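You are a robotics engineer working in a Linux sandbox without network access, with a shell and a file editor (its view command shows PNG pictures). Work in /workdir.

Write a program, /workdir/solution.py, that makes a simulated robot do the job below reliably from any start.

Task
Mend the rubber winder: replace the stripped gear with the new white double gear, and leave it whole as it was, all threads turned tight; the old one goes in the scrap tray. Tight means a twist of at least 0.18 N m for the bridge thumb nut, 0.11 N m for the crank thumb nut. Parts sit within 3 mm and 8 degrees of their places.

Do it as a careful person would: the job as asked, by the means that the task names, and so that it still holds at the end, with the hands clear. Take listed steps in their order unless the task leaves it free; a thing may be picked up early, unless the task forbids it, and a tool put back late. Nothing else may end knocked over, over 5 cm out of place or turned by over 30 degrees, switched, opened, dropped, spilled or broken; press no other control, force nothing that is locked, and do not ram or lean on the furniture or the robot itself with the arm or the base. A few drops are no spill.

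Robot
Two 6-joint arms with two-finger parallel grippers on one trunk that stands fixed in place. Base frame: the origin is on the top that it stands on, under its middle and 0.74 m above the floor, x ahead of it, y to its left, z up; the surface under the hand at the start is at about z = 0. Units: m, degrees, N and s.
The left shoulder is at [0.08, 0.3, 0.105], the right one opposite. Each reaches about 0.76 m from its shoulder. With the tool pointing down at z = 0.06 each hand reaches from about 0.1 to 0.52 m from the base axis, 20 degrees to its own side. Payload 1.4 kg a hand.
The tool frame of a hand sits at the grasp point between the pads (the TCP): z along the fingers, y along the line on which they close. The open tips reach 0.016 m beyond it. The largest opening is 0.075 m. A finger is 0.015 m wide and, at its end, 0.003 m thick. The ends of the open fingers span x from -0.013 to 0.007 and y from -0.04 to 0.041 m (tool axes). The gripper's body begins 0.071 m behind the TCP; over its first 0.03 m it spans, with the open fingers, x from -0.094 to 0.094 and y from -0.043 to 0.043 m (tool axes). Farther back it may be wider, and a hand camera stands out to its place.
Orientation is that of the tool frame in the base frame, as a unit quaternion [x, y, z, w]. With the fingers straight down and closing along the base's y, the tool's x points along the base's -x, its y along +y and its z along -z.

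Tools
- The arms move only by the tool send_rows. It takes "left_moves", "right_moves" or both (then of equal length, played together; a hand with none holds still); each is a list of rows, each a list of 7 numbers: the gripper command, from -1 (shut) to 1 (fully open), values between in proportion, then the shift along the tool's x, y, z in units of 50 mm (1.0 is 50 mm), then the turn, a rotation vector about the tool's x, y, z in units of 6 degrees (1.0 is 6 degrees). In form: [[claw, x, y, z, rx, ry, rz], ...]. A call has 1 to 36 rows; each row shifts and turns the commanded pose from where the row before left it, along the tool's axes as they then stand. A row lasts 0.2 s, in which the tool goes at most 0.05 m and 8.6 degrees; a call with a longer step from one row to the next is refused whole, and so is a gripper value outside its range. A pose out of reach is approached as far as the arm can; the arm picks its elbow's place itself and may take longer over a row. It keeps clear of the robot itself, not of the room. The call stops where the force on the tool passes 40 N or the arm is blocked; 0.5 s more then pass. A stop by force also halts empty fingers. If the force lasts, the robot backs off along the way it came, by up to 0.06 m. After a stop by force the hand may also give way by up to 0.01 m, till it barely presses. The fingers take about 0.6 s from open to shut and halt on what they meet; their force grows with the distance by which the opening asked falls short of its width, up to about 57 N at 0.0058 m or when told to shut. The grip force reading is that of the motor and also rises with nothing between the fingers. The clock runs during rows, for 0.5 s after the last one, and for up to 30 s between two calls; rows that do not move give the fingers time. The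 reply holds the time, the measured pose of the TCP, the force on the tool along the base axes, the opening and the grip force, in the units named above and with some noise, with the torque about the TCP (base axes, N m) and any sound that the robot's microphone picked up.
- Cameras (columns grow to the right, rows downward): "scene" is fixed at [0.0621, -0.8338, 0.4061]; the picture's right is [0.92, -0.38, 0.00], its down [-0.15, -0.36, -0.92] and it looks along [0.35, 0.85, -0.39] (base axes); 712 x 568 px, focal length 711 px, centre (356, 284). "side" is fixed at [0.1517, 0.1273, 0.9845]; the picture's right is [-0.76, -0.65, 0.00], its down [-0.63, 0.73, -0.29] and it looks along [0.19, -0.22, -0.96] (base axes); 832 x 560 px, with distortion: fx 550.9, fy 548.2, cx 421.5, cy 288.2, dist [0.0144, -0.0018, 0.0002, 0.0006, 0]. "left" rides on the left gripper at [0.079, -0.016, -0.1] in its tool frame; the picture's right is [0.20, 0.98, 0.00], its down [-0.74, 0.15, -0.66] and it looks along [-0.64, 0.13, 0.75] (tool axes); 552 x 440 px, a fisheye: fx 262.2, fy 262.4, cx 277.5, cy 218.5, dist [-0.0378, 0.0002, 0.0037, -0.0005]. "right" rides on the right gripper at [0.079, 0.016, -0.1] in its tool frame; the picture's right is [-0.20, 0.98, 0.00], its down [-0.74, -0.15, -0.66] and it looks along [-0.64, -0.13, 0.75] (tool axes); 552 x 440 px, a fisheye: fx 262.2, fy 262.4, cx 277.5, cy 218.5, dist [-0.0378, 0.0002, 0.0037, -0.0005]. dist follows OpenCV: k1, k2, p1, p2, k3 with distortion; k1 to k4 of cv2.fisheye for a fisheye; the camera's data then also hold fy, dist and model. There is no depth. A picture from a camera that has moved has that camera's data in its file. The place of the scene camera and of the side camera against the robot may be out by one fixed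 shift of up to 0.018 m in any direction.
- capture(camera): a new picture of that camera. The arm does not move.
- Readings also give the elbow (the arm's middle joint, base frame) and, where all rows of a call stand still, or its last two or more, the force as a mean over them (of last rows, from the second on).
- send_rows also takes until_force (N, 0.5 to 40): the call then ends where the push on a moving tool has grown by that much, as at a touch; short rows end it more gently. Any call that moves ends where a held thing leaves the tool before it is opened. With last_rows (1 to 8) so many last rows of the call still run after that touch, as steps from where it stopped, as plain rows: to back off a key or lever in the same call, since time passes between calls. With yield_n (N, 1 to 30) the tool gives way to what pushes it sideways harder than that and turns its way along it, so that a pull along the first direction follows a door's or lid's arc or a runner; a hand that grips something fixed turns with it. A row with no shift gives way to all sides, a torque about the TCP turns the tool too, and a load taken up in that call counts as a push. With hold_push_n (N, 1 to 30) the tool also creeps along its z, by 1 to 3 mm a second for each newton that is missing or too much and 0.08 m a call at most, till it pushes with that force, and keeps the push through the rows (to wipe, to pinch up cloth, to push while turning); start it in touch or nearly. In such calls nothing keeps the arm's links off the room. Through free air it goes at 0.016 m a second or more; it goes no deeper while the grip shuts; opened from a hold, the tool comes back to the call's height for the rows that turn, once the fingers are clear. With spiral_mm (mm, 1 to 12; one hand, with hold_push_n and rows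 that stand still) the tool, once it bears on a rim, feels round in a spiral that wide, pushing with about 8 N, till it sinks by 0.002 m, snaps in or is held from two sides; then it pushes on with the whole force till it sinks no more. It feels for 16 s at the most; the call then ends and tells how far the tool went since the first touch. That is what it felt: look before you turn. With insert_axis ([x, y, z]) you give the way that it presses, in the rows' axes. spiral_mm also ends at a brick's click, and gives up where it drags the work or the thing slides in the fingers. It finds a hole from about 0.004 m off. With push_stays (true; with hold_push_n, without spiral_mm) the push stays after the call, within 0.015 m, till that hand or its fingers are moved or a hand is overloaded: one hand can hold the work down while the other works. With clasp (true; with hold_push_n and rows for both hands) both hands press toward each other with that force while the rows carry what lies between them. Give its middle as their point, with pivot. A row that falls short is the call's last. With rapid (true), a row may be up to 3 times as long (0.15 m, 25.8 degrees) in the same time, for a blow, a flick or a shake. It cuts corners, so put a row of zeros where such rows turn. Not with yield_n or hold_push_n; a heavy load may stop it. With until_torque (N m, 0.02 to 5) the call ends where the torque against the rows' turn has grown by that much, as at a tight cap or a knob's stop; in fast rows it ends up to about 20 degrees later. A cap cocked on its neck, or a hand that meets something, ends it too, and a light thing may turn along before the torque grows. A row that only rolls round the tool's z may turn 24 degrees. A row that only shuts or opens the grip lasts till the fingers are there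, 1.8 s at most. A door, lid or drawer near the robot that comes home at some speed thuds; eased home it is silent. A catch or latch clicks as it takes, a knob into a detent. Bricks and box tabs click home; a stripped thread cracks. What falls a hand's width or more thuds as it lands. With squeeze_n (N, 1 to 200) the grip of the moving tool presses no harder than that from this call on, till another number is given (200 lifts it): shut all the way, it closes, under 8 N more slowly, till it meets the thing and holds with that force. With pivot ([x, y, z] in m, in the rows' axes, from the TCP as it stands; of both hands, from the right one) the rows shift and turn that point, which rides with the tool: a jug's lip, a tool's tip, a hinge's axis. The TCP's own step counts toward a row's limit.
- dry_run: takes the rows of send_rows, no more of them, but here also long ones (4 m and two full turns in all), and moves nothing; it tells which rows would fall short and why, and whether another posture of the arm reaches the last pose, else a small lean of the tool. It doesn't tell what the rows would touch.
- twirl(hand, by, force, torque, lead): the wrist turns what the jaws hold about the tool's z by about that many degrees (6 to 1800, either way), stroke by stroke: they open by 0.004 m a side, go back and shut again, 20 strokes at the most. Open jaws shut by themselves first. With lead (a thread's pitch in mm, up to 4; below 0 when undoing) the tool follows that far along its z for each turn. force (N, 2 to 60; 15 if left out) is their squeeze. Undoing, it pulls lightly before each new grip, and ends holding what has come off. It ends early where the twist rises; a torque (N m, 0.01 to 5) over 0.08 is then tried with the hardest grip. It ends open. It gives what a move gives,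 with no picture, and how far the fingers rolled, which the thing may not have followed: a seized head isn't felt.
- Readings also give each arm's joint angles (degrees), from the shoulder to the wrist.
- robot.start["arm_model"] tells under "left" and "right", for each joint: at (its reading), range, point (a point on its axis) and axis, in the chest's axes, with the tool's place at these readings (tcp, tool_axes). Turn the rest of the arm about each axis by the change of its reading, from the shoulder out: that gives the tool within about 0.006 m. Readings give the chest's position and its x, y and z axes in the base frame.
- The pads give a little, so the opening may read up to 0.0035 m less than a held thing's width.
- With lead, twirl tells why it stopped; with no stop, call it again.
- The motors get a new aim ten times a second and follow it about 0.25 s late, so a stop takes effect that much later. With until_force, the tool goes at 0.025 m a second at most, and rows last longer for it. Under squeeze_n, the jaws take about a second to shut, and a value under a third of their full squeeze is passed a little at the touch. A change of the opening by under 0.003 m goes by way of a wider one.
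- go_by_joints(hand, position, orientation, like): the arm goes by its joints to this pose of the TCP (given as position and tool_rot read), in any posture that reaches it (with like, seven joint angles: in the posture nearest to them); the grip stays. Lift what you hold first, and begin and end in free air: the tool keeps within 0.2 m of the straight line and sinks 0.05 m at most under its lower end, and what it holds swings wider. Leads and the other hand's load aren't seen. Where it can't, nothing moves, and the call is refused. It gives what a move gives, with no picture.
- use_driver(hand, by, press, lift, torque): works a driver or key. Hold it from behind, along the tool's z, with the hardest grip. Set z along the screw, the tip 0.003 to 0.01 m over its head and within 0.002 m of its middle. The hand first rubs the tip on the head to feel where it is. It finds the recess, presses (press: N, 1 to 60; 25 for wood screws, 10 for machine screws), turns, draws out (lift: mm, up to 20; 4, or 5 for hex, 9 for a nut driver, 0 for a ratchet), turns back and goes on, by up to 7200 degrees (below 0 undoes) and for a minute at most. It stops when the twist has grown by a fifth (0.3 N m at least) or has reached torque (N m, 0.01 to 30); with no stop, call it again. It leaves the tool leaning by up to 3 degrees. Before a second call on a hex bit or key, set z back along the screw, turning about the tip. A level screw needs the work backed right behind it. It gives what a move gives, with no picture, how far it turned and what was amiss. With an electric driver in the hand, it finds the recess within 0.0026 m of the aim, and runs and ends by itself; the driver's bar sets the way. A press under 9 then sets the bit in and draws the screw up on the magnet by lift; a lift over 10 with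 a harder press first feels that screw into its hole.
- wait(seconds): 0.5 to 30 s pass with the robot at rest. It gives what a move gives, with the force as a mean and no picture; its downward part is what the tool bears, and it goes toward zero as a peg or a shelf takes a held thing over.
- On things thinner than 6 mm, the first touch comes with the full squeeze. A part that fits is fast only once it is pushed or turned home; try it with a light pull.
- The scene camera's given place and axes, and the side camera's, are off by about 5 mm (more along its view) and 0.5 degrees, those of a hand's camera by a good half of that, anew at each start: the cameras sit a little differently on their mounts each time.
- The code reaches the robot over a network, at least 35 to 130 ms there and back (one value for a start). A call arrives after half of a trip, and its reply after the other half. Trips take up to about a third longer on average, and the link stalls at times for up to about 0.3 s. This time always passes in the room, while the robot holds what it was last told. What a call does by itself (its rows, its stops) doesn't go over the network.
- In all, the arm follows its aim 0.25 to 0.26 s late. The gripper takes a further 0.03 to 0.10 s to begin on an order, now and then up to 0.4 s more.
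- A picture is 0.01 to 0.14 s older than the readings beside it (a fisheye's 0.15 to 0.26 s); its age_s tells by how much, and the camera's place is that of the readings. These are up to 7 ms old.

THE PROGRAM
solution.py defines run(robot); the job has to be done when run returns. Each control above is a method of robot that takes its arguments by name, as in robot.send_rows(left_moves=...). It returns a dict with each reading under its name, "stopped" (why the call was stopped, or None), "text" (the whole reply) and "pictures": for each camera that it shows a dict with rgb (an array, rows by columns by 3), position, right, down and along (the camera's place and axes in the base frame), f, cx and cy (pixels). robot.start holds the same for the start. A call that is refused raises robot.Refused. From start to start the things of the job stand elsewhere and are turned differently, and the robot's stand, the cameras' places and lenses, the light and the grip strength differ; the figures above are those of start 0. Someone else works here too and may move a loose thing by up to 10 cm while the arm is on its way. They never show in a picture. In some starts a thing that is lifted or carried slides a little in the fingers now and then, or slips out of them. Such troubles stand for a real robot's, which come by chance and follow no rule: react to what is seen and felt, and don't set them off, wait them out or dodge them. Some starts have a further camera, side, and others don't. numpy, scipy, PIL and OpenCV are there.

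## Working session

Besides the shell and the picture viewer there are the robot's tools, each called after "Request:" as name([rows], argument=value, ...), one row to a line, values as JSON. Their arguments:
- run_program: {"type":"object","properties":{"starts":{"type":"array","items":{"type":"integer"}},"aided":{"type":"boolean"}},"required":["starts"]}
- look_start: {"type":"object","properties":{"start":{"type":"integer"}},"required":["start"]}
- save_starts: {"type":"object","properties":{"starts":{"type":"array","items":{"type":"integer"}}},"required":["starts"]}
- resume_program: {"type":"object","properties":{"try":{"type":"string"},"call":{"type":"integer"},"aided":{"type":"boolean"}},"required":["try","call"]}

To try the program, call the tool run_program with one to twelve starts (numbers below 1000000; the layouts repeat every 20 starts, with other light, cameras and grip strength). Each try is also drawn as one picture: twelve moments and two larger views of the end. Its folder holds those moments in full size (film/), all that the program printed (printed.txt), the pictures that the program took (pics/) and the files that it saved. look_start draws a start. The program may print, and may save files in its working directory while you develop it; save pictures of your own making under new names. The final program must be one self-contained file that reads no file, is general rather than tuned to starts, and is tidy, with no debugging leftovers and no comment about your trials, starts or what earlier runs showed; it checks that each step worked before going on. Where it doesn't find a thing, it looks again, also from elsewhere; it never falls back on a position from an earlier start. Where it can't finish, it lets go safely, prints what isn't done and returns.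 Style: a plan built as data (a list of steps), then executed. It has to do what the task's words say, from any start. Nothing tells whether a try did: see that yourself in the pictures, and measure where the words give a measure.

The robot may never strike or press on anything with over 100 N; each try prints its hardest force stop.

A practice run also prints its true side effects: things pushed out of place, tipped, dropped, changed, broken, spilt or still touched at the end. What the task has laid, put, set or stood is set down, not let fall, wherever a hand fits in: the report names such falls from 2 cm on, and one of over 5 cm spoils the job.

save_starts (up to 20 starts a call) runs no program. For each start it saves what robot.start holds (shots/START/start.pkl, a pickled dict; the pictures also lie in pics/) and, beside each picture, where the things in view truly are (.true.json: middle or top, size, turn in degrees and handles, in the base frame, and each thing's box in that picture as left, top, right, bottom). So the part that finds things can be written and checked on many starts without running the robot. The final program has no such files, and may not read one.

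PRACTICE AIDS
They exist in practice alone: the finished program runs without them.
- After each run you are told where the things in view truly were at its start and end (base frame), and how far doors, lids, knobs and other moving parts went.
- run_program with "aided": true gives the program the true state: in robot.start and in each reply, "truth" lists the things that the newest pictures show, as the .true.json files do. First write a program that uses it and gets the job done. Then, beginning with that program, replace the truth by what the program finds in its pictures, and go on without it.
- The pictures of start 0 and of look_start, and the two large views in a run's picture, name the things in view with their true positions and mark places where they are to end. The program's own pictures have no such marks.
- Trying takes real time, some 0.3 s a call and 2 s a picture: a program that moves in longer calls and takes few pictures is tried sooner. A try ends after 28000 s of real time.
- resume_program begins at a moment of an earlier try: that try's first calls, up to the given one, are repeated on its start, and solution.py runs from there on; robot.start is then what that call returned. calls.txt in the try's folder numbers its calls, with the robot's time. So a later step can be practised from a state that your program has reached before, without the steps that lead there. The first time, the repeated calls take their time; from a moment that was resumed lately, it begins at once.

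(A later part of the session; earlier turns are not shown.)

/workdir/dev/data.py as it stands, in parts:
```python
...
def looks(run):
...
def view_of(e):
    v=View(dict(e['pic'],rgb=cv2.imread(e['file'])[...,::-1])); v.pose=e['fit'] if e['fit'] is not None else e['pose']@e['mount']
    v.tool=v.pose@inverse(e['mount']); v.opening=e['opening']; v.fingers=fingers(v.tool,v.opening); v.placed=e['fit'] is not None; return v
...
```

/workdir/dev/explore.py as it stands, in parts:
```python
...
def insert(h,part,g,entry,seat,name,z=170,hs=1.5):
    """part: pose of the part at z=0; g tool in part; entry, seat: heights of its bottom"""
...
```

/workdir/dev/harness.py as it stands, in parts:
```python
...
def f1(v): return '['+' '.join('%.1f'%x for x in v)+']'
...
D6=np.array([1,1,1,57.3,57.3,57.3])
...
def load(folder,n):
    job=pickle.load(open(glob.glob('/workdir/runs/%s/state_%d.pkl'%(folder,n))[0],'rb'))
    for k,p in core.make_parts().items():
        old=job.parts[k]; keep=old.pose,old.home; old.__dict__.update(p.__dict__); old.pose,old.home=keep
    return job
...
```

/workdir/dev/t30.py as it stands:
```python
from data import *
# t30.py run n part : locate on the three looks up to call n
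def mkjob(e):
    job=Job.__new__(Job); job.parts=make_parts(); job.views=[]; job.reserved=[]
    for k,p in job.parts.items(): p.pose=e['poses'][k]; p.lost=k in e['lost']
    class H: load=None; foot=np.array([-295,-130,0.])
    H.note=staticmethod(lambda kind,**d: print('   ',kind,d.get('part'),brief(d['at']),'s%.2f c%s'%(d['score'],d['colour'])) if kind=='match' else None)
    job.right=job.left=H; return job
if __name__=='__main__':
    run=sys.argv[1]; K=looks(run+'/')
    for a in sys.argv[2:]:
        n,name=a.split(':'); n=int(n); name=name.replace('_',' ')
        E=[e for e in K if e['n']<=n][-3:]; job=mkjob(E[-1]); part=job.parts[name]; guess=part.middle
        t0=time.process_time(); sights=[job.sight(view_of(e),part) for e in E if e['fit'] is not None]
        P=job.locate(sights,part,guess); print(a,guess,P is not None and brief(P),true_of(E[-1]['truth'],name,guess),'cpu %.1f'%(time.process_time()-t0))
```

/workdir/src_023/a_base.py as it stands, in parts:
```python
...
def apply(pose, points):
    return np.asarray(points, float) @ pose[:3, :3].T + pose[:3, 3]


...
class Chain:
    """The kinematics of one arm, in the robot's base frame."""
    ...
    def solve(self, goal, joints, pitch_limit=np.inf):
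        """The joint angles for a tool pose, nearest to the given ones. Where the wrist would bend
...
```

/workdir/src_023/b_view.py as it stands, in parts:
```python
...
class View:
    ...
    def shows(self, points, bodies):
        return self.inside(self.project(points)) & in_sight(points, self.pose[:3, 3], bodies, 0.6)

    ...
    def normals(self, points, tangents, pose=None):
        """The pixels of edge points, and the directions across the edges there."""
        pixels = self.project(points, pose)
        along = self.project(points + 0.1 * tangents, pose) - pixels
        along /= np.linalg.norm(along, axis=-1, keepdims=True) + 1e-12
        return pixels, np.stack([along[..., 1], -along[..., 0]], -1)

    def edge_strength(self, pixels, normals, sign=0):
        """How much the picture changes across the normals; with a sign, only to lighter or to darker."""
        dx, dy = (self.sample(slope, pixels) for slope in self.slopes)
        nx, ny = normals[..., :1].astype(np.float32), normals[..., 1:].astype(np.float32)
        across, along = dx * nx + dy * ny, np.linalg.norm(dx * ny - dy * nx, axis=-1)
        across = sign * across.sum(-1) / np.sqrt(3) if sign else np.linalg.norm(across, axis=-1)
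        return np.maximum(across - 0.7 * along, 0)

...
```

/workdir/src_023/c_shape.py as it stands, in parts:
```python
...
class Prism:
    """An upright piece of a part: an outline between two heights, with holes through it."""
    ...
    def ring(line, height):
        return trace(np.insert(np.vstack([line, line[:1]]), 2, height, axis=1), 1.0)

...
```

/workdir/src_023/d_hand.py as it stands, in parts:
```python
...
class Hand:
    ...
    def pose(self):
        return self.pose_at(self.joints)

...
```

```bash
cd /workdir; sed -n 517,520p runs/023_start21/calls.txt | cut -c1-400; python - <<'E'
import pickle,sys,glob,numpy as np
sys.path.insert(0,'dev')
from harness import *
s=pickle.load(open('shots/0/start.pkl','rb')); m=s['arm_model']['right']; print(m['range'],m['at'])
for f in sorted(glob.glob('runs/023_start21/state_*.pkl'),key=lambda f:int(f.split('_')[-1][:-4])):
    j=pickle.load(open(f,'rb')); h=j.right
    print(f[-8:],h.reply['right_joint angles'],np.degrees(h.joints))
j=pickle.load(open('runs/023_start21/state_600.pkl','rb')); print(j.right.reply['text'][:900])
E
```

```text
517 1196.9 s send_rows
518 1197.0 s capture
519 1199.7 s send_rows
520 1201.9 s send_rows
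[[-148.0, 173.0], [-88.0, 118.0], [0.0, 0.0], [2.0, 175.0], [-88.0, 88.0], [2.0, 178.0], [-118.0, 118.0]] [0.49, 25.62, 0.0, 73.51, 81.81, 89.51, 0.67]
e_19.pkl [-13.7, 6.5, 0.0, 103.9, 71.3, 89.2, 53.3] [-13.68   6.49 103.88  71.32  89.27  53.47]
e_55.pkl [33.2, 27.6, 0.0, 64.5, 85.8, 88.6, 0.5] [33.17 27.75 64.29 85.97 88.56  0.42]
e_64.pkl [9.1, 24.3, 0.0, 91.9, 61.0, 88.4, 0.4] [ 9.12 24.35 91.83 61.15 88.38  0.45]
e_92.pkl [54.9, 43.6, 0.0, 58.9, 64.1, 78.9, -33.4] [ 54.92  43.72  58.68  64.32  78.89 -33.29]
_134.pkl [44.9, 42.1, 0.0, 46.5, 85.7, 87.9, -0.2] [44.84 42.02 46.74 85.54 87.87 -0.27]
_142.pkl [-22.2, 20.7, 0.0, 97.2, 59.0, 88.0, -0.2] [-22.21  20.77  97.07  59.05  87.98  -0.11]
_209.pkl [20.5, 20.0, 0.0, 82.1, 78.6, 87.7, 43.9] [20.57 20.03 82.06 78.6  87.66 43.88]
_218.pkl [-23.5, 6.3, 0.0, 116.5, 61.2, 86.6, -1.8] [-23.42   6.27 116.5   61.15  86.64  -1.72]
_235.pkl [-22.0, 7.7, 0.0, 112.4, 54.4, 88.6, -0.2] [-21.97   7.76 112.35  54.45  88.57  -0.31]
_257.pkl [43.8, 0.9, 0.0, 119.9, 55.5, 89.7, 0.7] [ 43.76   0.92 119.89  55.57  89.62   0.71]
_270.pkl [27.4, -11.9, 0.0, 127.4, 52.7, 88.1, -0.3] [ 27.54 -11.72 127.33  52.73  88.22  -0.2 ]
_283.pkl [50.8, 12.1, 0.0, 105.8, 55.3, 89.1, 0.7] [ 50.79  12.2  105.68  55.41  89.03   0.7 ]
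_307.pkl [40.5, 28.8, 0.0, 73.3, 74.9, 85.5, -31.4] [ 40.49  28.9   73.14  74.96  85.52 -31.47]
_339.pkl [33.6, 15.3, 0.0, 89.4, 63.3, 92.4, 13.5] [33.59 15.34 89.38 63.32 92.46 13.52]
_371.pkl [41.4, 31.2, 0.0, 67.5, 80.6, 88.6, -28.6] [ 41.37  31.26  67.43  80.58  88.58 -28.66]
_401.pkl [40.2, 25.3, 0.0, 75.3, 76.5, 84.0, -49.7] [ 40.14  25.42  75.18  76.56  84.01 -49.7 ]
_439.pkl [26.6, 26.6, 0.0, 70.0, 86.6, 88.8, 0.0] [26.63 26.67 69.91 86.66 88.76 -0.  ]
_500.pkl [24.4, 23.7, 0.0, 75.6, 81.7, 88.1, 13.5] [24.4  23.69 75.6  81.75 88.07 13.37]
_600.pkl [44.4, 40.4, 0.0, 52.0, 83.5, 86.8, -0.3] [44.47 40.58 51.66 83.75 86.81 -0.23]
_757.pkl [50.9, 29.8, 0.0, 66.9, 83.0, 88.2, -98.7] [ 50.87  29.89  66.88  82.94  88.11 -98.74]
t: 1345.8
left_position: [0.3971, 0.2948, 0.1146]
left_tool_rot: [-0.003, 1.0, -0.005, -0.006]
left_wrist_force: [-0.6, -0.5, 0.8]
left_wrist_torque: [0.01, 0.0, -0.03]
left_opening: 0.0748
left_grip_force: 0.2
left_joint angles: [0.5, 25.1, 0.0, 76.3, 79.3, 89.4, 0.8]
left_elbow: [0.1934, 0.3012, 0.3422]
right_position: [0.3474, -0.0051, 0.1134]
right_tool_rot: [-0.381, 0.924, 0.039, 0.022]
right_wrist_force: [0.1, -0.1, -2.1]
right_wrist_torque: [0.07, -0.02, 0.01]
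right_opening: 0.0376
right_grip_force: 0.0
right_joint angles: [44.4, 40.4, 0.0, 52.0, 83.5, 86.8, -0.3]
right_elbow: [0.1946, -0.1681, 0.3052]
right joints allow a turn about the tool's z of: [120.0, -120.0]
chest position: [-0.0001, -0.0001, 0.105]
chest axes: [[1.0, 0.0, 0.0], [0.0, 1.0, 0.0], [0.0, 0.0, 1.0]]
```

```bash
cd /workdir; cat > dev/t40.py <<'E'
import sys
from harness import *
from core import *
L=pickle.load(open(glob.glob('/workdir/runs/%s/log.pkl'%sys.argv[1])[0],'rb')); a,b=int(sys.argv[2]),int(sys.argv[3]); st=int(sys.argv[4])
s=pickle.load(open('/workdir/shots/0/start.pkl','rb')); ch={k:Chain(s,k) for k in('left','right')}
E=[e for e in L if a<=e['n']<=b and e['kind']=='send']
for e in E[::st]:
    qa=ch[e['side']].solve(e['aim'],e['joints'])
    print(e['n'],'aimq',f1(np.degrees(qa)),'lag',f1(np.degrees(qa-e['joints'])),'gap',f1(gap(e['reported'],e['aim'])*D6),'F',e['F'],f1(e['reported'][:3,3]))
E
cd dev; python t40.py 023_start21 94 134 3; echo; python t40.py 023_start21 510 640 5; echo; python t40.py 023_start21 640 760 10
```

```text
94 aimq [39.5 33.3 64.0 84.0 89.2 100.3] lag [0.5 1.6 -0.5 0.8 0.8 0.7] gap [-1.3 0.2 -9.8 -1.8 1.0 -0.2] F [-0.1, 0.2, 1.2] [354.7 0.9 124.2]
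99 aimq [38.9 35.9 63.8 82.9 87.8 99.6] lag [0.1 1.7 -0.8 0.2 0.4 -0.0] gap [2.0 0.7 -8.7 -1.0 0.7 0.1] F [-1.4, -0.7, 0.4] [355.9 3.7 106.7]
103 aimq [39.2 32.3 64.4 82.5 89.6 99.9] lag [-0.1 -1.1 0.2 -0.3 0.7 1.1] gap [2.8 -1.5 6.2 0.2 -1.3 -1.3] F [3.4, 3.0, 1.7] [356.4 2.9 113.4]
106 aimq [51.5 32.3 64.1 82.7 88.4 -99.7] lag [0.5 -0.9 0.1 -0.5 0.6 -0.9] gap [0.2 3.5 6.5 0.7 -1.3 1.4] F [1.6, 2.1, 1.5] [353.3 2.5 112.8]
110 aimq [39.2 32.3 63.9 83.0 89.5 99.8] lag [-0.1 -0.9 0.0 -0.3 0.6 1.1] gap [3.3 -0.8 5.6 0.3 -1.3 -1.3] F [2.7, 3.4, 1.9] [355.5 2.2 116.2]
113 aimq [51.5 32.3 63.6 83.2 88.3 -99.7] lag [0.6 -1.1 0.2 -0.5 0.3 -1.2] gap [-1.1 4.3 7.0 0.9 -1.1 1.8] F [2.9, 2.5, 1.3] [354.2 1.8 114.3]
117 aimq [39.2 32.2 63.6 83.2 89.4 99.9] lag [0.0 -0.8 -0.2 -0.2 0.7 1.4] gap [3.3 0.3 6.4 0.3 -1.4 -1.4] F [3.0, 2.2, 0.7] [355.5 1.3 117.1]
120 aimq [51.5 32.3 63.3 83.5 88.3 -99.6] lag [0.6 -0.9 0.0 -0.4 0.4 -0.9] gap [-1.0 4.1 6.6 0.8 -1.1 1.5] F [2.8, 2.8, 2.0] [353.9 2.1 116.4]
124 aimq [39.2 32.3 63.1 83.7 89.4 99.9] lag [0.0 -0.9 0.1 -0.4 0.7 1.2] gap [2.8 -0.2 5.4 0.2 -1.3 -1.1] F [3.2, 2.8, 1.1] [356.0 1.7 120.1]
127 aimq [45.6 43.2 45.2 86.9 89.4 0.7] lag [0.5 1.9 -0.6 0.8 1.1 0.9] gap [-1.4 0.4 -10.5 -2.2 0.8 -0.5] F [-1.0, -1.0, 0.2] [353.6 1.1 131.8]
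131 aimq [45.0 45.5 45.7 85.7 88.6 -0.2] lag [0.2 1.8 -0.9 0.2 0.3 0.1] gap [1.5 1.6 -9.2 -1.0 0.6 0.0] F [-1.6, -1.6, 0.7] [355.4 0.5 111.7]

510 aimq [-21.7 23.1 93.8 62.7 88.0 0.2] lag [0.7 -0.5 -0.5 1.0 0.2 0.5] gap [0.6 4.1 5.2 -0.2 0.1 0.2] F [-2.4, 0.6, -0.7] [365.7 -419.8 45.2]
519 aimq [45.7 42.7 45.5 87.3 88.1 0.7] lag [0.7 3.2 -4.1 2.9 0.2 0.7] gap [-2.3 4.7 -4.9 -1.5 1.3 0.0] F [0.3, -0.4, 0.2] [349.3 -2.2 128.9]
525 aimq [45.8 44.2 44.0 87.3 88.1 0.6] lag [0.7 3.1 -3.7 2.3 0.3 0.6] gap [-1.4 5.1 -6.3 -1.4 1.0 0.0] F [-0.2, 0.0, 1.1] [351.5 1.2 125.3]
531 aimq [45.7 42.5 43.8 87.3 88.1 0.6] lag [0.7 1.6 -5.0 2.9 0.3 0.6] gap [-0.6 6.0 9.8 0.2 -0.6 0.0] F [4.1, 3.1, 1.9] [351.0 0.2 121.9]
537 aimq [45.7 42.2 43.8 87.3 88.8 0.6] lag [0.7 1.4 -4.9 3.0 1.0 0.6] gap [0.4 3.7 10.5 -0.3 -1.0 -0.1] F [3.5, 2.8, 1.4] [351.4 0.6 123.5]
543 aimq [45.6 42.5 43.7 87.3 89.0 0.5] lag [0.7 1.8 -5.5 3.3 1.1 0.6] gap [0.9 4.3 10.2 -0.4 -1.0 0.0] F [2.9, 3.2, 2.5] [352.2 -0.5 121.7]
548 aimq [45.8 45.6 46.5 86.8 89.0 0.7] lag [0.7 5.2 -3.6 3.2 0.4 0.7] gap [-3.9 2.2 -21.1 -3.7 3.2 0.0] F [0.2, 0.2, 8.6] [351.9 -1.6 120.6]
554 aimq [45.9 44.2 49.0 83.4 89.2 0.1] lag [0.7 5.0 -2.9 1.3 0.8 0.2] gap [1.7 5.3 -22.6 -2.9 1.8 0.4] F [1.5, 1.5, 12.5] [350.5 -0.4 120.3]
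563 aimq [45.6 45.1 43.8 87.3 88.2 1.0] lag [1.2 4.0 -4.7 3.1 0.9 1.3] gap [-3.4 6.9 -8.6 -2.3 1.2 -0.2] F [-0.5, -0.1, 5.3] [354.8 -0.6 122.1]
569 aimq [45.2 43.5 43.8 87.3 86.4 0.1] lag [0.7 2.5 -4.9 2.9 0.3 0.8] gap [-0.9 5.9 2.8 -0.6 0.2 -0.1] F [0.7, 1.4, 0.4] [351.2 0.8 121.9]
575 aimq [45.2 43.4 43.8 87.3 86.5 0.1] lag [0.8 2.5 -6.4 4.2 0.4 0.8] gap [-1.4 5.8 9.2 -0.4 0.0 -0.0] F [0.3, -0.3, -1.4] [351.7 0.8 116.2]
581 aimq [45.1 43.4 43.9 87.3 86.5 0.0] lag [0.8 2.5 -6.3 4.1 0.3 0.7] gap [-1.5 5.7 8.4 -0.5 0.1 0.1] F [2.0, 2.8, 0.7] [351.9 0.4 117.3]
587 aimq [45.1 43.2 43.9 87.3 86.5 0.1] lag [0.8 2.7 -7.5 5.2 0.4 0.7] gap [-2.0 5.4 12.1 -0.6 0.1 0.1] F [4.4, 4.3, 2.3] [352.6 0.7 114.7]
593 aimq [45.1 43.3 43.8 87.3 86.6 0.0] lag [0.9 2.7 -7.3 4.9 0.5 0.6] gap [-1.7 5.7 11.7 -0.5 -0.0 0.2] F [4.9, 5.4, 2.1] [353.0 -0.0 114.7]
601 aimq [51.8 35.5 60.1 87.3 89.1 -97.8] lag [1.3 3.6 -4.7 3.0 1.3 1.6] gap [-0.7 7.1 -3.2 -2.3 0.2 -0.3] F [-0.5, 0.1, 1.2] [350.7 -4.9 118.5]
607 aimq [51.6 34.4 61.9 86.8 88.0 -98.6] lag [0.9 2.6 -4.5 3.6 0.5 0.9] gap [-2.4 4.6 2.5 -1.6 0.7 -0.0] F [1.8, 2.8, 1.4] [348.9 -4.8 112.0]
613 aimq [51.4 34.3 61.8 87.0 88.0 -98.5] lag [0.8 2.5 -4.1 3.4 0.5 0.8] gap [-2.4 4.1 1.0 -1.7 0.8 -0.0] F [1.9, 1.9, 1.2] [349.1 -5.3 113.9]
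619 aimq [51.3 34.3 61.9 87.0 88.0 -98.7] lag [0.8 2.5 -4.0 3.4 0.5 0.8] gap [-2.6 3.8 0.9 -1.7 0.8 -0.0] F [1.3, 2.2, 1.1] [349.6 -5.8 113.9]
625 aimq [51.3 34.3 61.9 87.0 88.0 -98.8] lag [0.8 2.6 -4.3 3.6 0.5 0.9] gap [-2.6 4.0 1.5 -1.8 0.8 -0.0] F [1.3, 2.7, 1.4] [349.8 -5.8 112.9]
631 aimq [51.3 33.0 61.8 86.9 87.3 -98.4] lag [1.0 2.5 -4.3 3.6 0.3 1.1] gap [-3.8 4.8 2.0 -1.6 0.9 -0.1] F [1.4, 1.9, 0.2] [349.5 -5.7 121.3]
637 aimq [51.2 33.0 61.8 86.9 87.7 -98.4] lag [1.0 2.6 -4.9 4.1 0.7 1.1] gap [-3.0 4.3 4.4 -1.8 0.6 -0.1] F [2.3, 3.1, 1.8] [350.2 -6.1 119.4]

640 aimq [51.2 32.8 61.8 86.9 87.6 -98.6] lag [1.0 2.4 -4.4 3.6 0.5 1.0] gap [-3.1 4.5 3.2 -1.6 0.6 -0.1] F [1.7, 2.7, 2.2] [350.1 -6.2 121.7]
652 aimq [51.1 32.9 62.0 86.8 87.7 -98.7] lag [1.0 2.5 -4.0 3.2 0.5 1.0] gap [-3.0 4.5 0.7 -1.7 0.7 -0.1] F [0.5, 1.6, 1.3] [350.6 -6.9 123.2]
664 aimq [51.5 33.0 61.9 86.1 88.7 -97.9] lag [0.9 2.6 -4.4 3.1 1.1 1.1] gap [0.1 4.9 2.1 -1.7 -0.0 -0.2] F [1.0, 1.2, 0.7] [349.5 -5.4 121.8]
676 aimq [51.3 32.7 62.0 85.9 88.0 -98.0] lag [1.0 2.6 -4.3 2.5 0.5 1.1] gap [-0.6 8.0 1.9 -1.0 0.1 -0.1] F [1.2, 2.0, 1.3] [349.9 -7.2 123.6]
688 aimq [51.5 33.7 62.0 86.8 88.8 -97.9] lag [1.0 2.4 -4.2 3.4 1.1 1.1] gap [-2.0 3.5 2.8 -2.0 0.2 -0.0] F [1.9, 2.7, 1.9] [349.8 -5.9 115.9]
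700 aimq [51.5 33.9 61.7 87.1 88.0 -98.1] lag [1.0 2.5 -3.7 3.0 0.5 1.1] gap [-3.4 4.7 -0.2 -1.8 0.7 -0.0] F [1.8, 1.9, 1.4] [349.5 -6.0 118.7]
711 aimq [51.7 33.5 62.0 86.7 88.2 -97.7] lag [1.0 2.7 -3.9 3.1 0.4 1.0] gap [-3.1 4.8 -0.9 -1.8 0.9 -0.0] F [1.4, 1.8, 2.3] [348.5 -5.2 120.7]
723 aimq [51.6 33.4 61.9 86.8 88.4 -97.7] lag [1.0 2.4 -3.8 3.0 0.5 1.2] gap [-3.1 4.6 0.3 -1.6 0.7 -0.2] F [2.7, 3.4, 1.6] [349.5 -5.9 120.6]
735 aimq [51.9 32.7 62.0 86.7 88.6 -97.6] lag [1.0 2.6 -4.3 2.6 0.4 1.0] gap [-0.9 8.0 1.8 -0.9 0.2 -0.0] F [1.2, 1.4, 0.5] [346.5 -8.6 123.9]
747 aimq [51.8 33.1 61.9 85.8 88.6 -97.7] lag [1.0 2.6 -4.0 2.1 0.3 1.1] gap [-1.0 8.8 0.1 -0.8 0.2 -0.0] F [2.6, 2.6, 2.1] [349.3 -6.3 123.5]
```

```bash
cd /workdir/dev; cat > t41.py <<'E'
import sys
from harness import *
from core import *
for r in sys.argv[1:]:
    L=pickle.load(open(glob.glob('/workdir/runs/%s/log.pkl'%r)[0],'rb'))
    last={}
    for e in L:
        if e['kind']=='drive' and e['side']=='right': last[e['step']]=e
    print(r)
    for k,e in last.items():
        if k.split()[0] in('unscrew','screw','put_on') and 'nut' in k or k in('park old gear','put_on bridge'): print('  %-20s'%k,e['n'],f1(np.degrees(e['sag'])))
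E
python t41.py 023_start21 023_start39 023_start24 023_start29
```

```text
023_start21
  unscrew crank nut    55 [0.0 0.0 -0.4 0.0 0.0 -0.1]
  unscrew left nut     134 [0.1 0.2 -1.0 0.2 0.4 0.1]
  unscrew right nut    209 [0.4 0.3 -1.1 0.6 0.5 0.5]
  park old gear        282 [0.6 0.6 -1.6 0.5 0.5 0.7]
  put_on bridge        400 [0.7 0.4 -1.7 0.9 0.4 0.6]
  put_on right nut     438 [0.7 0.5 -1.5 0.7 0.2 0.7]
  screw right nut      499 [0.7 0.4 -1.5 0.6 0.2 0.5]
  put_on left nut      599 [0.8 2.6 -2.6 2.6 0.4 0.7]
  screw left nut       756 [1.0 2.6 -2.6 2.3 0.5 1.0]
023_start39
  unscrew crank nut    58 [0.0 0.3 -0.7 0.4 0.0 -0.1]
  unscrew left nut     133 [-0.0 0.4 -1.5 0.5 -0.0 0.0]
  unscrew right nut    205 [0.2 0.1 -0.8 0.4 0.2 0.2]
  park old gear        275 [0.1 -0.2 -0.3 0.4 0.3 -0.1]
  put_on bridge        371 [0.1 0.0 -1.0 0.7 0.6 -0.0]
  put_on right nut     394 [0.0 -0.0 -0.7 0.5 0.4 -0.2]
  screw right nut      462 [0.0 -0.2 -0.7 0.5 0.4 -0.1]
  put_on left nut      505 [0.2 -0.5 -0.3 1.7 0.3 -0.0]
  screw left nut       544 [0.1 -0.4 -0.4 1.1 0.3 0.0]
  put_on crank nut     606 [-0.2 -0.8 0.4 0.4 0.4 -0.2]
  screw crank nut      641 [-0.2 -0.8 0.5 0.3 0.3 -0.2]
023_start24
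  unscrew crank nut    58 [-0.1 0.1 -0.1 -0.2 -0.2 -0.2]
  unscrew left nut     134 [-0.1 0.6 -0.7 0.2 -0.2 -0.2]
  unscrew right nut    204 [0.3 0.5 -0.6 -0.3 -0.3 0.0]
  park old gear        272 [-0.0 0.6 -0.3 -0.8 -0.2 -0.0]
  put_on bridge        371 [-0.1 0.5 -0.4 -0.6 -0.3 -0.2]
  put_on right nut     395 [0.2 0.7 -0.6 -0.6 -0.2 0.0]
  screw right nut      450 [0.2 0.8 -0.7 -0.5 -0.2 0.0]
  put_on left nut      476 [-0.1 1.0 -1.2 -0.2 -0.3 -0.3]
  screw left nut       524 [-0.2 1.0 -1.1 -0.3 -0.2 -0.4]
  put_on crank nut     575 [-0.1 1.4 -1.7 0.5 -0.2 -0.2]
  screw crank nut      613 [-0.3 1.3 -1.7 0.4 -0.2 -0.4]
023_start29
  unscrew crank nut    60 [0.3 0.1 -0.3 0.0 -0.0 0.1]
  unscrew left nut     130 [0.3 0.4 -0.9 0.6 -0.1 -0.0]
  unscrew right nut    192 [0.5 0.1 -0.4 0.3 0.1 0.3]
  park old gear        259 [0.2 0.3 -0.5 0.2 -0.1 0.0]
  put_on bridge        357 [-0.0 0.2 -0.5 0.3 -0.1 -0.0]
  put_on right nut     414 [-0.1 0.4 -0.8 0.7 -0.1 -0.1]
  screw right nut      471 [-0.2 0.4 -0.8 0.6 -0.0 -0.1]
  put_on left nut      492 [-0.4 0.4 -0.7 0.5 -0.4 -0.3]
  screw left nut       528 [-0.4 0.4 -0.7 0.5 -0.4 -0.2]
  put_on crank nut     584 [-0.3 0.5 -0.4 0.2 -0.2 -0.2]
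  screw crank nut      626 [-0.3 0.4 -0.3 0.0 -0.2 -0.4]
```

```bash
cd /workdir/dev; python t40.py 023_start21 400 502 2 | cut -c1-150; grep -n SAYS ../runs/023_start21/events.txt | head
```

```text
400 aimq [40.9 25.9 72.6 77.8 84.4 -49.1] lag [0.7 0.5 -2.6 1.3 0.4 0.6] gap [1.5 6.0 8.4 0.2 -0.9 0.1] F [-0.7, -1.4, -1.4] [352.1 -74.6 113.4]
403 aimq [-20.9 2.1 120.9 55.8 89.7 1.5] lag [1.2 0.4 0.2 1.1 0.6 1.5] gap [-4.2 6.1 -1.8 0.1 1.8 -0.4] F [-0.5, -0.5, 1.3] [278.6 -385.7 46.3]
406 aimq [-21.4 1.8 121.3 55.6 89.3 0.7] lag [0.9 0.1 0.4 0.9 0.7 0.7] gap [-4.8 4.2 -1.2 -0.1 1.6 0.2] F [0.0, 0.9, 0.0] [278.1 -385.1 45.4]
409 aimq [-21.4 7.5 119.7 55.9 88.9 0.8] lag [0.8 0.0 -0.7 0.2 0.3 0.7] gap [4.0 1.6 2.2 -0.4 -0.3 0.1] F [-2.8, 1.0, -0.1] [270.5 -381.5 26.8]
412 aimq [-21.5 5.0 115.4 61.7 88.7 0.7] lag [0.7 -1.5 -0.9 0.9 0.2 0.7] gap [3.2 1.9 9.2 -0.7 -1.2 0.1] F [0.2, 0.5, -2.5] [274.4 -383.0 48.3]
416 aimq [27.1 24.6 72.6 84.2 89.2 1.1] lag [0.7 0.3 -1.2 1.1 0.6 0.7] gap [-1.0 2.4 3.9 -0.6 -0.1 -0.0] F [-0.3, -0.2, -1.0] [354.0 -149.1 130.6]
419 aimq [27.2 26.3 71.6 84.5 89.5 1.0] lag [0.7 1.7 -1.4 0.7 0.6 0.6] gap [1.8 3.6 -3.4 -1.0 0.6 0.1] F [-0.3, 0.0, -0.1] [354.0 -149.0 132.8]
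422 aimq [27.3 24.9 71.7 84.7 88.8 1.1] lag [0.7 0.3 -1.2 1.2 0.1 0.6] gap [-2.2 3.7 3.9 -0.2 0.2 0.1] F [1.8, 0.7, -0.2] [355.3 -147.7 132.8]
424 aimq [27.3 25.1 71.5 85.0 88.8 1.1] lag [0.7 0.4 -1.5 0.9 0.1 0.7] gap [-0.3 4.7 3.7 -0.1 -0.1 0.1] F [-0.3, -0.5, -1.3] [352.9 -148.8 133.4]
427 aimq [27.3 25.0 71.5 84.9 88.9 1.1] lag [0.8 0.4 -1.4 1.3 0.3 0.7] gap [-1.9 3.8 4.1 -0.4 0.1 0.1] F [1.1, -0.3, -0.4] [354.9 -148.0 132.9]
429 aimq [27.4 25.0 71.6 84.4 89.7 1.2] lag [0.7 0.4 -1.5 0.7 0.8 0.8] gap [1.2 3.3 3.6 -0.6 -0.6 -0.0] F [0.0, 0.3, -1.2] [354.5 -148.3 132.9]
431 aimq [27.4 25.0 71.5 85.1 89.8 1.1] lag [0.8 0.4 -1.5 1.1 0.8 0.6] gap [-0.1 2.7 3.9 -0.7 -0.3 0.2] F [-0.2, 0.1, -1.4] [353.3 -149.3 133.2]
435 aimq [26.7 25.8 75.2 81.2 87.5 0.0] lag [0.3 -0.8 0.1 -0.5 -1.1 0.1] gap [-0.5 5.0 4.0 1.5 -0.7 0.2] F [3.6, 2.2, 2.9] [355.3 -149.0 112.4]
438 aimq [27.4 25.8 68.2 87.4 88.9 0.6] lag [0.7 -0.9 -1.7 0.7 0.2 0.6] gap [0.3 4.7 11.4 0.7 -1.7 0.1] F [0.3, 0.2, -1.5] [354.4 -148.4 135.1]
442 aimq [28.0 21.9 76.2 80.4 90.0 -3.3] lag [0.7 0.4 -1.4 0.7 0.9 0.6] gap [1.8 2.7 3.6 -0.7 -0.7 0.1] F [-0.8, -0.9, -0.3] [352.2 -149.4 130.0]
445 aimq [27.3 24.8 75.2 80.5 88.2 -4.4] lag [0.2 0.2 -2.3 0.8 -0.6 -0.1] gap [4.1 5.3 7.7 1.2 -0.9 0.3] F [-1.1, -0.3, -0.9] [354.2 -149.3 113.7]
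448 aimq [27.6 25.5 75.9 80.3 87.6 -4.2] lag [0.9 1.4 -2.1 1.1 -0.4 -0.5] gap [1.2 6.9 1.0 0.2 0.5 1.3] F [-3.1, -1.8, -0.2] [353.7 -148.9 114.1]
450 aimq [27.6 25.5 76.0 80.2 87.6 -4.2] lag [0.8 1.1 -2.1 1.0 -0.4 -0.3] gap [1.2 7.1 2.0 0.4 0.3 1.1] F [-2.9, -1.1, -0.8] [353.7 -149.1 112.8]
452 aimq [27.6 25.5 76.1 80.2 87.6 -4.2] lag [0.6 1.2 -1.7 0.9 -0.5 -0.5] gap [1.2 5.5 0.5 0.3 0.5 1.1] F [-2.2, -1.2, -1.1] [353.7 -147.5 114.0]
455 aimq [27.5 25.6 76.1 80.1 87.5 -4.3] lag [0.7 1.4 -2.2 1.3 -0.5 -0.4] gap [1.2 6.5 1.1 0.2 0.6 1.1] F [-2.0, -1.3, -1.7] [354.3 -148.7 112.7]
457 aimq [27.5 25.6 76.1 80.0 87.5 -4.3] lag [0.9 1.3 -2.2 1.0 -0.5 -0.3] gap [1.6 7.8 1.4 0.4 0.3 1.1] F [-2.4, -0.8, -0.7] [353.9 -150.0 112.1]
459 aimq [27.5 25.6 76.2 80.0 88.1 -4.3] lag [0.8 1.3 -2.0 1.1 0.2 -0.3] gap [1.7 5.3 1.0 -0.3 0.3 1.1] F [-2.7, -1.3, -1.7] [354.6 -149.1 112.2]
462 aimq [27.5 25.6 76.2 79.9 87.6 -4.3] lag [0.8 1.2 -1.9 1.0 -0.3 -0.3] gap [1.2 6.3 1.5 0.2 0.4 1.1] F [-2.1, -2.1, -1.1] [354.5 -148.6 111.5]
464 aimq [27.5 25.6 76.3 79.8 87.6 -4.3] lag [0.8 1.4 -2.1 1.1 -0.3 -0.5] gap [1.7 6.4 1.0 0.2 0.5 1.2] F [-2.4, -2.2, -1.5] [354.0 -148.7 111.7]
466 aimq [27.5 25.6 76.4 79.8 87.6 -4.3] lag [1.0 1.0 -1.7 1.0 -0.3 -0.1] gap [0.1 7.1 1.5 0.2 0.4 1.1] F [-1.4, -1.2, 0.1] [355.6 -149.4 110.8]
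469 aimq [27.5 25.5 76.5 79.7 87.6 -4.2] lag [0.8 1.4 -2.5 1.4 -0.3 -0.2] gap [1.5 7.0 2.2 0.1 0.5 1.1] F [-1.2, -1.2, -0.1] [353.9 -149.2 110.0]
471 aimq [27.5 25.5 76.6 79.6 87.6 -4.2] lag [0.9 1.3 -2.4 1.4 -0.3 -0.0] gap [0.6 7.3 2.7 0.1 0.5 0.9] F [-1.0, -0.8, -1.8] [354.8 -149.5 109.2]
473 aimq [27.5 25.5 76.6 79.6 87.6 -4.2] lag [1.0 1.3 -2.2 1.2 -0.3 -0.3] gap [1.2 7.5 1.8 0.2 0.4 1.2] F [-2.6, -1.6, -1.4] [354.2 -149.7 109.7]
476 aimq [27.5 25.4 76.9 79.3 87.6 -4.2] lag [0.9 1.4 -2.5 1.4 -0.5 -0.4] gap [1.3 7.5 2.0 0.3 0.5 1.3] F [-4.0, -1.6, -1.3] [354.2 -150.0 109.0]
478 aimq [27.5 25.4 76.9 79.3 88.8 -4.2] lag [1.0 1.5 -2.4 1.4 0.6 0.1] gap [1.9 5.9 1.8 -0.7 0.1 0.9] F [-3.0, -2.0, -2.2] [355.2 -151.4 108.9]
480 aimq [27.5 25.4 77.0 79.2 88.8 -4.2] lag [0.9 1.3 -2.2 1.3 0.6 0.0] gap [1.7 5.0 1.8 -0.7 0.1 0.9] F [-2.2, -0.9, -0.9] [355.4 -150.5 108.6]
483 aimq [27.5 25.4 77.0 79.3 88.8 -3.9] lag [0.9 1.5 -2.6 1.5 0.5 -0.5] gap [2.7 5.3 2.4 -0.6 0.1 1.4] F [-3.5, -1.4, -1.0] [353.9 -150.6 108.1]
485 aimq [27.5 25.4 77.1 79.2 88.8 -3.9] lag [1.0 1.6 -2.8 1.6 0.5 -0.0] gap [2.6 5.9 2.8 -0.6 0.1 1.0] F [-3.5, -1.3, -1.0] [354.0 -151.2 107.4]
487 aimq [27.5 25.4 77.2 79.1 88.8 -3.9] lag [1.1 1.2 -2.2 1.4 0.5 0.0] gap [0.9 5.7 2.5 -0.6 0.1 1.0] F [-2.5, -1.9, -1.0] [355.7 -151.0 107.4]
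490 aimq [27.6 25.4 77.3 78.9 88.8 -4.1] lag [1.1 1.3 -2.3 1.5 0.5 0.0] gap [1.1 6.0 2.3 -0.6 0.2 1.0] F [-3.2, -1.4, -1.1] [355.8 -150.9 107.2]
492 aimq [27.6 25.4 77.3 78.9 88.2 -4.1] lag [1.1 1.5 -2.5 1.4 0.2 -0.1] gap [1.5 6.9 1.9 -0.4 0.3 1.2] F [-2.8, -1.3, -1.5] [354.6 -150.3 107.4]
494 aimq [26.0 25.4 77.3 78.9 88.8 4.2] lag [0.3 1.5 -2.5 1.5 0.8 2.4] gap [3.4 3.3 1.8 -1.0 0.2 -2.0] F [-2.6, -0.8, 0.1] [354.9 -150.5 107.6]
496 aimq [24.8 23.0 77.6 78.8 88.2 13.9] lag [0.2 -0.8 -2.2 1.2 0.3 3.1] gap [2.6 4.1 13.3 0.4 -1.6 -2.9] F [-0.9, -0.7, -3.6] [354.9 -149.8 108.3]
498 aimq [24.9 24.0 78.7 77.9 88.3 14.1] lag [0.6 0.4 -1.6 0.7 0.2 0.6] gap [1.8 4.3 3.8 -0.0 -0.4 0.0] F [0.1, -0.4, -0.2] [355.0 -149.4 107.8]
501 aimq [-21.1 24.2 94.9 61.6 89.1 1.0] lag [1.1 -0.1 0.9 0.9 0.7 1.4] gap [-5.9 7.9 -1.7 -0.0 1.9 -0.3] F [-0.6, 0.4, 0.5] [370.0 -421.7 41.2]
```

```bash
cd /workdir; awk '/== screw crank nut/{f=1} f' runs/023_start30/events.txt | grep -v " miss " | cut -c1-210 | head -n 50; echo; awk '/== screw crank nut/{f=1} f' runs/023_start27/events.txt | grep -v " miss " | cut -c1-210 | head -n 16; grep -h "match tray" runs/023_start{24,29,35,39,23,26,28}/events.txt
```

```text
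== screw crank nut: call 583 t 1441 cpu 204
596 match tray [-31.2 330.3 9.0] y0.1 t0.0 s0.26 c1.0 T[-30 330 9.5] y0 t0
600 INSPECT tray [-14. 354.  21.] of [((0.16), (-14.0), (354.0), (21.0))]
606 match tray [-31.1 329.2 9.0] y0.5 t0.0 s0.29 c1.0 T[-30 330 9.5] y0 t0
614 INSPECT tray [-32. 366.  21.] of [((0.18), (-32.0), (366.0), (21.0))]
620 match tray [-29.7 331.1 9.0] y-0.0 t0.0 s0.30 c1.0 T[-30 330 9.5] y0 t0
624 INSPECT tray [-220.  -88.   21.] of [((0.03), (-220.0), (-88.0), (21.0))]
626 big correction [1.3 2.8 -4.4 0.9 -0.1 -0.2]
630 match tray [-228.7 -72.9 52.1] y-179.9 t42.9 s0.22 c0.08 T[-30 330 9.5] y0 t0
632 big correction [1.1 -4.9 3.6 0.6 -0.3 0.2]
637 big correction [0.8 0.5 -4.0 -0.2 -0.0 -0.1]
643 TROUBLE the tray is not to be found
644 match old gear [-100.0 119.6 9.0] y-11.9 t0.0 s0.69 c1.0 T[-100 120 9.0] y-12 t0
646 big correction [0.1 1.4 -6.2 -0.1 -0.6 -0.2]
646 match tray [-225.4 -86.4 8.3] y0.2 t0.0 s0.26 c0.05 T[-30 330 9.5] y0 t0
650 INSPECT tray [ -2. 366.  21.] of [((0.29), (-2.0), (366.0), (21.0))]
656 match tray [-30.6 329.7 9.0] y0.1 t0.0 s0.25 c1.0 T[-30 330 9.5] y0 t0
658 big correction [0.0 -1.4 -5.7 1.2 -0.1 -0.1]
660 INSPECT tray [-22. 360.  21.] of [((0.3), (-22.0), (360.0), (21.0))]
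662 big correction [-4.1 -0.0 -1.8 -0.5 -0.4 0.1]
666 match tray [-30.5 331.0 9.0] y179.8 t0.0 s0.23 c1.0 T[-30 330 9.5] y0 t0
678 INSPECT tray [-36. 372.  21.] of [((0.28), (-36.0), (372.0), (21.0))]
680 big correction [-6.4 0.6 -6.2 -0.4 -0.2 -0.0]
684 match tray [-29.8 330.5 12.3] y-0.1 t3.0 s0.49 c1.0 T[-30 330 9.5] y0 t0
686 big correction [0.4 2.7 -4.4 1.0 -0.2 0.0]
686 match old gear [-100.2 119.4 9.0] y-11.7 t0.0 s0.68 c1.0 T[-100 120 9.0] y-12 t0
688 match old gear [-100.2 119.3 9.0] y-11.8 t0.0 s0.68 c1.0 T[-100 120 9.0] y-12 t0
691 match old gear [-99.8 119.3 9.0] y-10.5 t0.2 s0.63 cNone T[-100 120 9.0] y-11 t1
693 grasp old gear [-99.9 119.1 26.8] y-10.5 t0.2 s0.62/0.62 slid [-0.1 0.0 0.0 -0.0 0.1 -0.0] op21.1 T[-100 120 27.0] y-11 t1
695 big correction [0.0 -1.2 4.1 -0.6 -0.2 -0.2]
695 grasp old gear [-24.3 324.8 44.1] y40.0 t4.9 s0.62/0.62 slid [-0.1 0.0 0.0 -0.0 0.0 -0.0] op21.1 T[-24 325 44.0] y40 t6
696 seat old gear [-2.3 -1.4 -2.0 -0.0 0.9 -0.2] F [-2.4, 1.9, 2.3]
699 match old gear [-33.9 330.1 16.3] y39.7 t0.0 s0.50 c1.0 T[-32 329 13.0] y40 t0
701 match tray [-29.7 330.4 12.3] y-0.1 t3.0 s0.76 c1.0 T[-30 330 9.5] y0 t0
== scrap old gear: call 701 t 1891 cpu 341
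701 match old gear [-34.0 330.1 16.3] y39.7 t0.0 s0.51 c1.0 T[-32 329 13.0] y40 t0
== stand_clear frame: call 703 t 1900 cpu 342

== screw crank nut: call 666 t 1677 cpu 271
671 big correction [-7.0 -1.3 1.9 -1.4 0.9 1.0]
679 match tray [-31.4 331.6 9.0] y0.0 t0.0 s0.40 c1.0 T[-30 330 9.5] y0 t0
683 INSPECT tray [-14. 322.  21.] of [((0.15), (-14.0), (322.0), (21.0))]
689 match tray [-29.3 330.1 9.0] y-179.9 t0.0 s0.32 c1.0 T[-30 330 9.5] y0 t0
693 INSPECT tray [-18. 344.  21.] of [((0.17), (-18.0), (344.0), (21.0))]
699 match tray [-29.1 330.8 9.0] y-0.1 t0.0 s0.35 c1.0 T[-30 330 9.5] y0 t0
703 INSPECT tray [-36. 344.  21.] of [((0.17), (-36.0), (344.0), (21.0))]
709 match tray [-29.4 330.8 9.0] y179.6 t0.0 s0.35 c1.0 T[-30 330 9.5] y0 t0
717 INSPECT tray [-36. 362.  21.] of [((0.18), (-36.0), (362.0), (21.0))]
723 match tray [-29.7 331.0 9.0] y0.1 t0.0 s0.30 c1.0 T[-30 330 9.5] y0 t0
725 big correction [0.0 -0.6 -5.4 1.2 -0.3 0.0]
731 TROUBLE the tray is not to be found
732 match old gear [-98.2 118.3 9.0] y-18.8 t0.0 s0.70 c1.0 T[-98 119 9.0] y-19 t0
734 match tray [-31.2 360.5 8.3] y-0.0 t0.0 s0.32 c0.72 T[-30 330 9.5] y0 t0
738 INSPECT tray [-10. 310.  21.] of [((0.16), (-10.0), (310.0), (21.0))]
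627 match tray [-31.7 331.1 9.0] y0.1 t0.0 s0.42 c1.0 T[-30 330 9.5] y0 t0
642 match tray [-31.8 331.5 9.0] y0.1 t0.0 s0.57 c1.0 T[-30 330 9.5] y0 t0
639 match tray [-29.0 331.7 9.0] y-0.1 t0.0 s0.62 c1.0 T[-30 330 9.5] y0 t0
656 match tray [-28.9 331.6 9.0] y-0.1 t0.0 s0.63 c1.0 T[-30 330 9.5] y0 t0
681 match tray [-29.0 328.2 9.0] y-0.3 t0.0 s0.61 c1.0 T[-30 330 9.5] y0 t0
698 match tray [-29.2 331.8 9.0] y-0.2 t0.0 s0.60 c1.0 T[-30 330 9.5] y0 t0
655 match tray [-29.2 328.3 9.0] y0.4 t0.0 s0.45 c1.0 T[-30 330 9.5] y0 t0
672 match tray [-29.0 331.7 9.0] y-0.3 t0.0 s0.48 c1.0 T[-30 330 9.5] y0 t0
666 match tray [-29.3 331.7 9.0] y-0.6 t0.0 s0.52 c1.0 T[-30 330 9.5] y0 t0
683 match tray [-28.7 331.8 9.0] y-0.2 t0.0 s0.56 c1.0 T[-30 330 9.5] y0 t0
652 match tray [-28.3 332.0 9.0] y0.2 t0.0 s0.62 c1.0 T[-30 330 9.5] y0 t0
671 match tray [-28.2 332.0 9.0] y0.2 t0.0 s0.62 c1.0 T[-30 330 9.5] y0 t0
787 match tray [-28.6 332.0 9.0] y0.2 t0.0 s0.65 c1.0 T[-30 330 9.5] y0 t0
805 match tray [-28.8 329.0 9.0] y0.2 t0.0 s0.54 c1.0 T[-30 330 9.5] y0 t0
```

```bash
cd /workdir/dev; cat t35.py; ls ../runs/023_start30/pics | tail -n 3; python - <<'E'
import json,glob
for f in glob.glob('/workdir/shots/0/**/*.true.json',recursive=True)[:1]:
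    for t in json.load(open(f)):
        if 'tray' in t['name']: print(t)
E
```

```text
from t30 import *
run=sys.argv[1]; K={e['n']:e for e in looks(run+'/')}; ims=[];lab=[]
for a in sys.argv[2:]:
    e=K[int(a)]; v=view_of(e); job=mkjob(e)
    im=np.ascontiguousarray(gamma(v.rgb.clip(0,255).astype(np.uint8),0.75))
    for p in [p for p in job.parts.values() if not p.lost]:
        P=apply(p.pose,p.shape.edges(*job.sight(v,p),p.pose)[0])
        for u in v.project(P)[::3].round().astype(int): im[u[1],u[0]]=(0,255,0)
    ims.append(im); lab.append(a)
montage(ims,2,'/workdir/pics/m1.png',lab)
761_left.png
763_left.json
763_left.pngTraceback (most recent call last):
  File "<stdin>", line 4, in <module>
TypeError: string indices must be integers, not 'str'
```

```bash
cd /workdir/dev; cat t30.py | head -n 40; python t35.py 023_start30 596 602 604 606
```

```text
from data import *
# t30.py run n part : locate on the three looks up to call n
def mkjob(e):
    job=Job.__new__(Job); job.parts=make_parts(); job.views=[]; job.reserved=[]
    for k,p in job.parts.items(): p.pose=e['poses'][k]; p.lost=k in e['lost']
    class H: load=None; foot=np.array([-295,-130,0.])
    H.note=staticmethod(lambda kind,**d: print('   ',kind,d.get('part'),brief(d['at']),'s%.2f c%s'%(d['score'],d['colour'])) if kind=='match' else None)
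    job.right=job.left=H; return job
if __name__=='__main__':
    run=sys.argv[1]; K=looks(run+'/')
    for a in sys.argv[2:]:
        n,name=a.split(':'); n=int(n); name=name.replace('_',' ')
        E=[e for e in K if e['n']<=n][-3:]; job=mkjob(E[-1]); part=job.parts[name]; guess=part.middle
        t0=time.process_time(); sights=[job.sight(view_of(e),part) for e in E if e['fit'] is not None]
        P=job.locate(sights,part,guess); print(a,guess,P is not None and brief(P),true_of(E[-1]['truth'],name,guess),'cpu %.1f'%(time.process_time()-t0))
```

View /workdir/pics/m1.png

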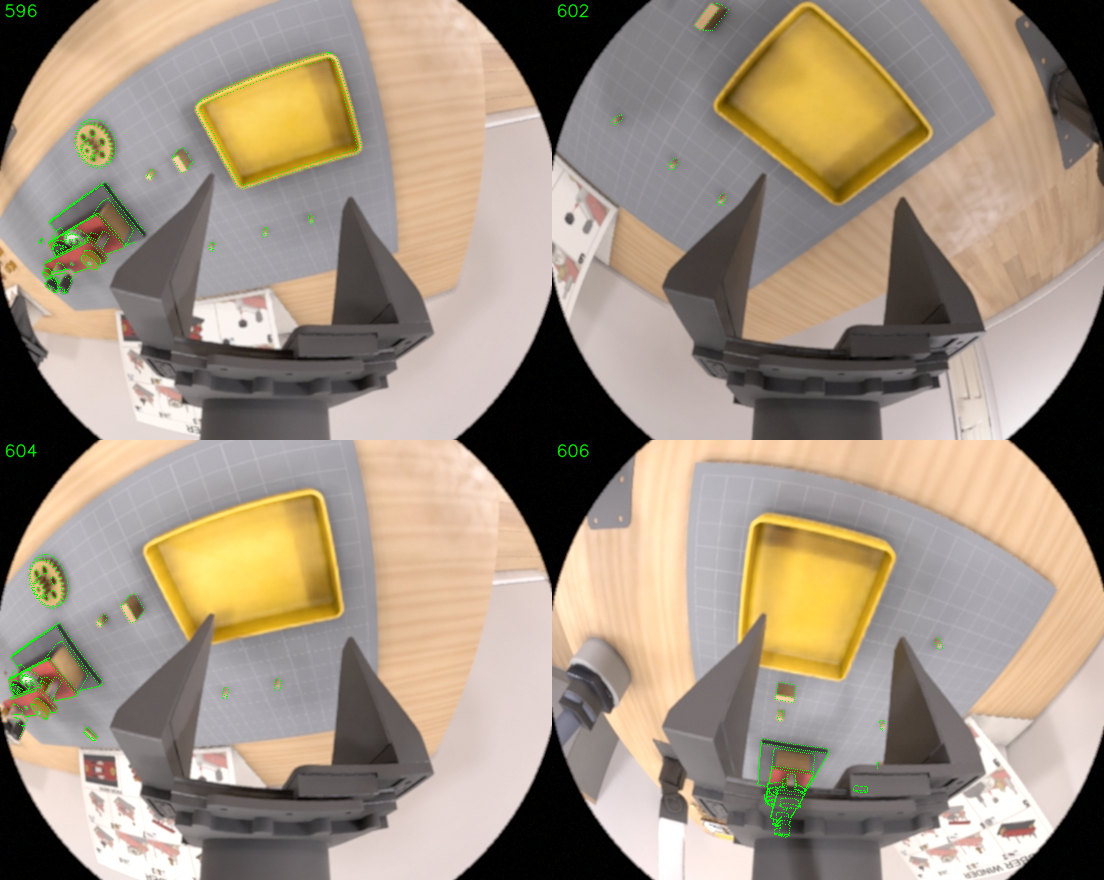

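```bash
cd /workdir/dev; cat > t42.py <<'E'
from t30 import *
V=[]
for r in (24,29,30,35,39,23,26,27,28):
    K=[e for e in looks('023_start%d/'%r) if e['side']=='left' and e['fit'] is not None and np.linalg.norm(e['fit'][:2,3]-[-90,320])<110 and e['load'] is None]
    for e in K[:4]: V.append(view_of(e))
print(len(V))
P=at(-30,330,9)
def ringscore(hx,hy,c,z,outer=None):
    R=Prism.ring(box(hx,hy,0,c),z); out=[]
    for v in V:
        pts=apply(P,R[:,:3]); w=R[:,3:]; s=v.shows(pts,v.fingers)
        if outer is not None:
            eye=v.pose[:3,3]; f=w[:,1]*(eye[0]-pts[:,0])>w[:,0]*(eye[1]-pts[:,1]); s&=f==outer
        if s.sum()<20: continue
        st=v.edge_strength(*v.normals(pts[s][::3],w[s][::3])); out.append((st/(st+0.02)).mean())
    return np.mean(out)
for z in (22,23,24,25,26,27):
    print(z,' '.join('%.2f'%ringscore(50+d,65+d,max(1,6+d),z) for d in np.arange(-5,3.1,0.5)))
print('floor')
for z in (0,1,2,3,4,5):
    print(z,' '.join('%.2f'%ringscore(50+d,65+d,max(1,6+d),z) for d in np.arange(-7,3.1,0.5)))
E
python t42.py
```

```text
36
22 0.53 0.56 0.61 0.68 0.74 0.75 0.77 0.76 0.77 0.78 0.81 0.82 0.81 0.78 0.73 0.65 0.55
23 0.53 0.57 0.65 0.74 0.79 0.80 0.77 0.74 0.76 0.79 0.82 0.82 0.80 0.76 0.69 0.59 0.48
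24 0.55 0.60 0.69 0.78 0.82 0.82 0.77 0.71 0.75 0.81 0.83 0.82 0.78 0.71 0.62 0.51 0.41
25 0.59 0.64 0.72 0.80 0.83 0.82 0.77 0.69 0.76 0.81 0.82 0.80 0.74 0.64 0.53 0.43 0.36
26 0.63 0.68 0.72 0.79 0.81 0.80 0.76 0.74 0.75 0.80 0.80 0.75 0.67 0.56 0.46 0.37 0.33
27 0.67 0.70 0.72 0.76 0.79 0.78 0.77 0.76 0.76 0.75 0.74 0.69 0.59 0.48 0.39 0.34 0.31
floor
0 0.43 0.48 0.52 0.54 0.56 0.58 0.60 0.61 0.63 0.66 0.67 0.67 0.66 0.63 0.60 0.60 0.59 0.56 0.54 0.52 0.52
1 0.45 0.50 0.53 0.56 0.57 0.59 0.62 0.63 0.64 0.67 0.67 0.67 0.65 0.61 0.60 0.60 0.57 0.55 0.54 0.53 0.53
2 0.48 0.51 0.54 0.57 0.59 0.62 0.64 0.64 0.65 0.67 0.67 0.66 0.62 0.60 0.59 0.58 0.56 0.56 0.55 0.54 0.53
3 0.50 0.52 0.55 0.59 0.62 0.64 0.66 0.66 0.66 0.67 0.65 0.63 0.60 0.59 0.57 0.57 0.57 0.57 0.55 0.54 0.54
4 0.50 0.52 0.57 0.61 0.64 0.66 0.68 0.67 0.66 0.65 0.63 0.59 0.57 0.57 0.57 0.58 0.58 0.57 0.56 0.55 0.55
5 0.52 0.55 0.59 0.64 0.67 0.68 0.68 0.66 0.64 0.62 0.58 0.55 0.56 0.58 0.58 0.59 0.58 0.58 0.57 0.57 0.57
```

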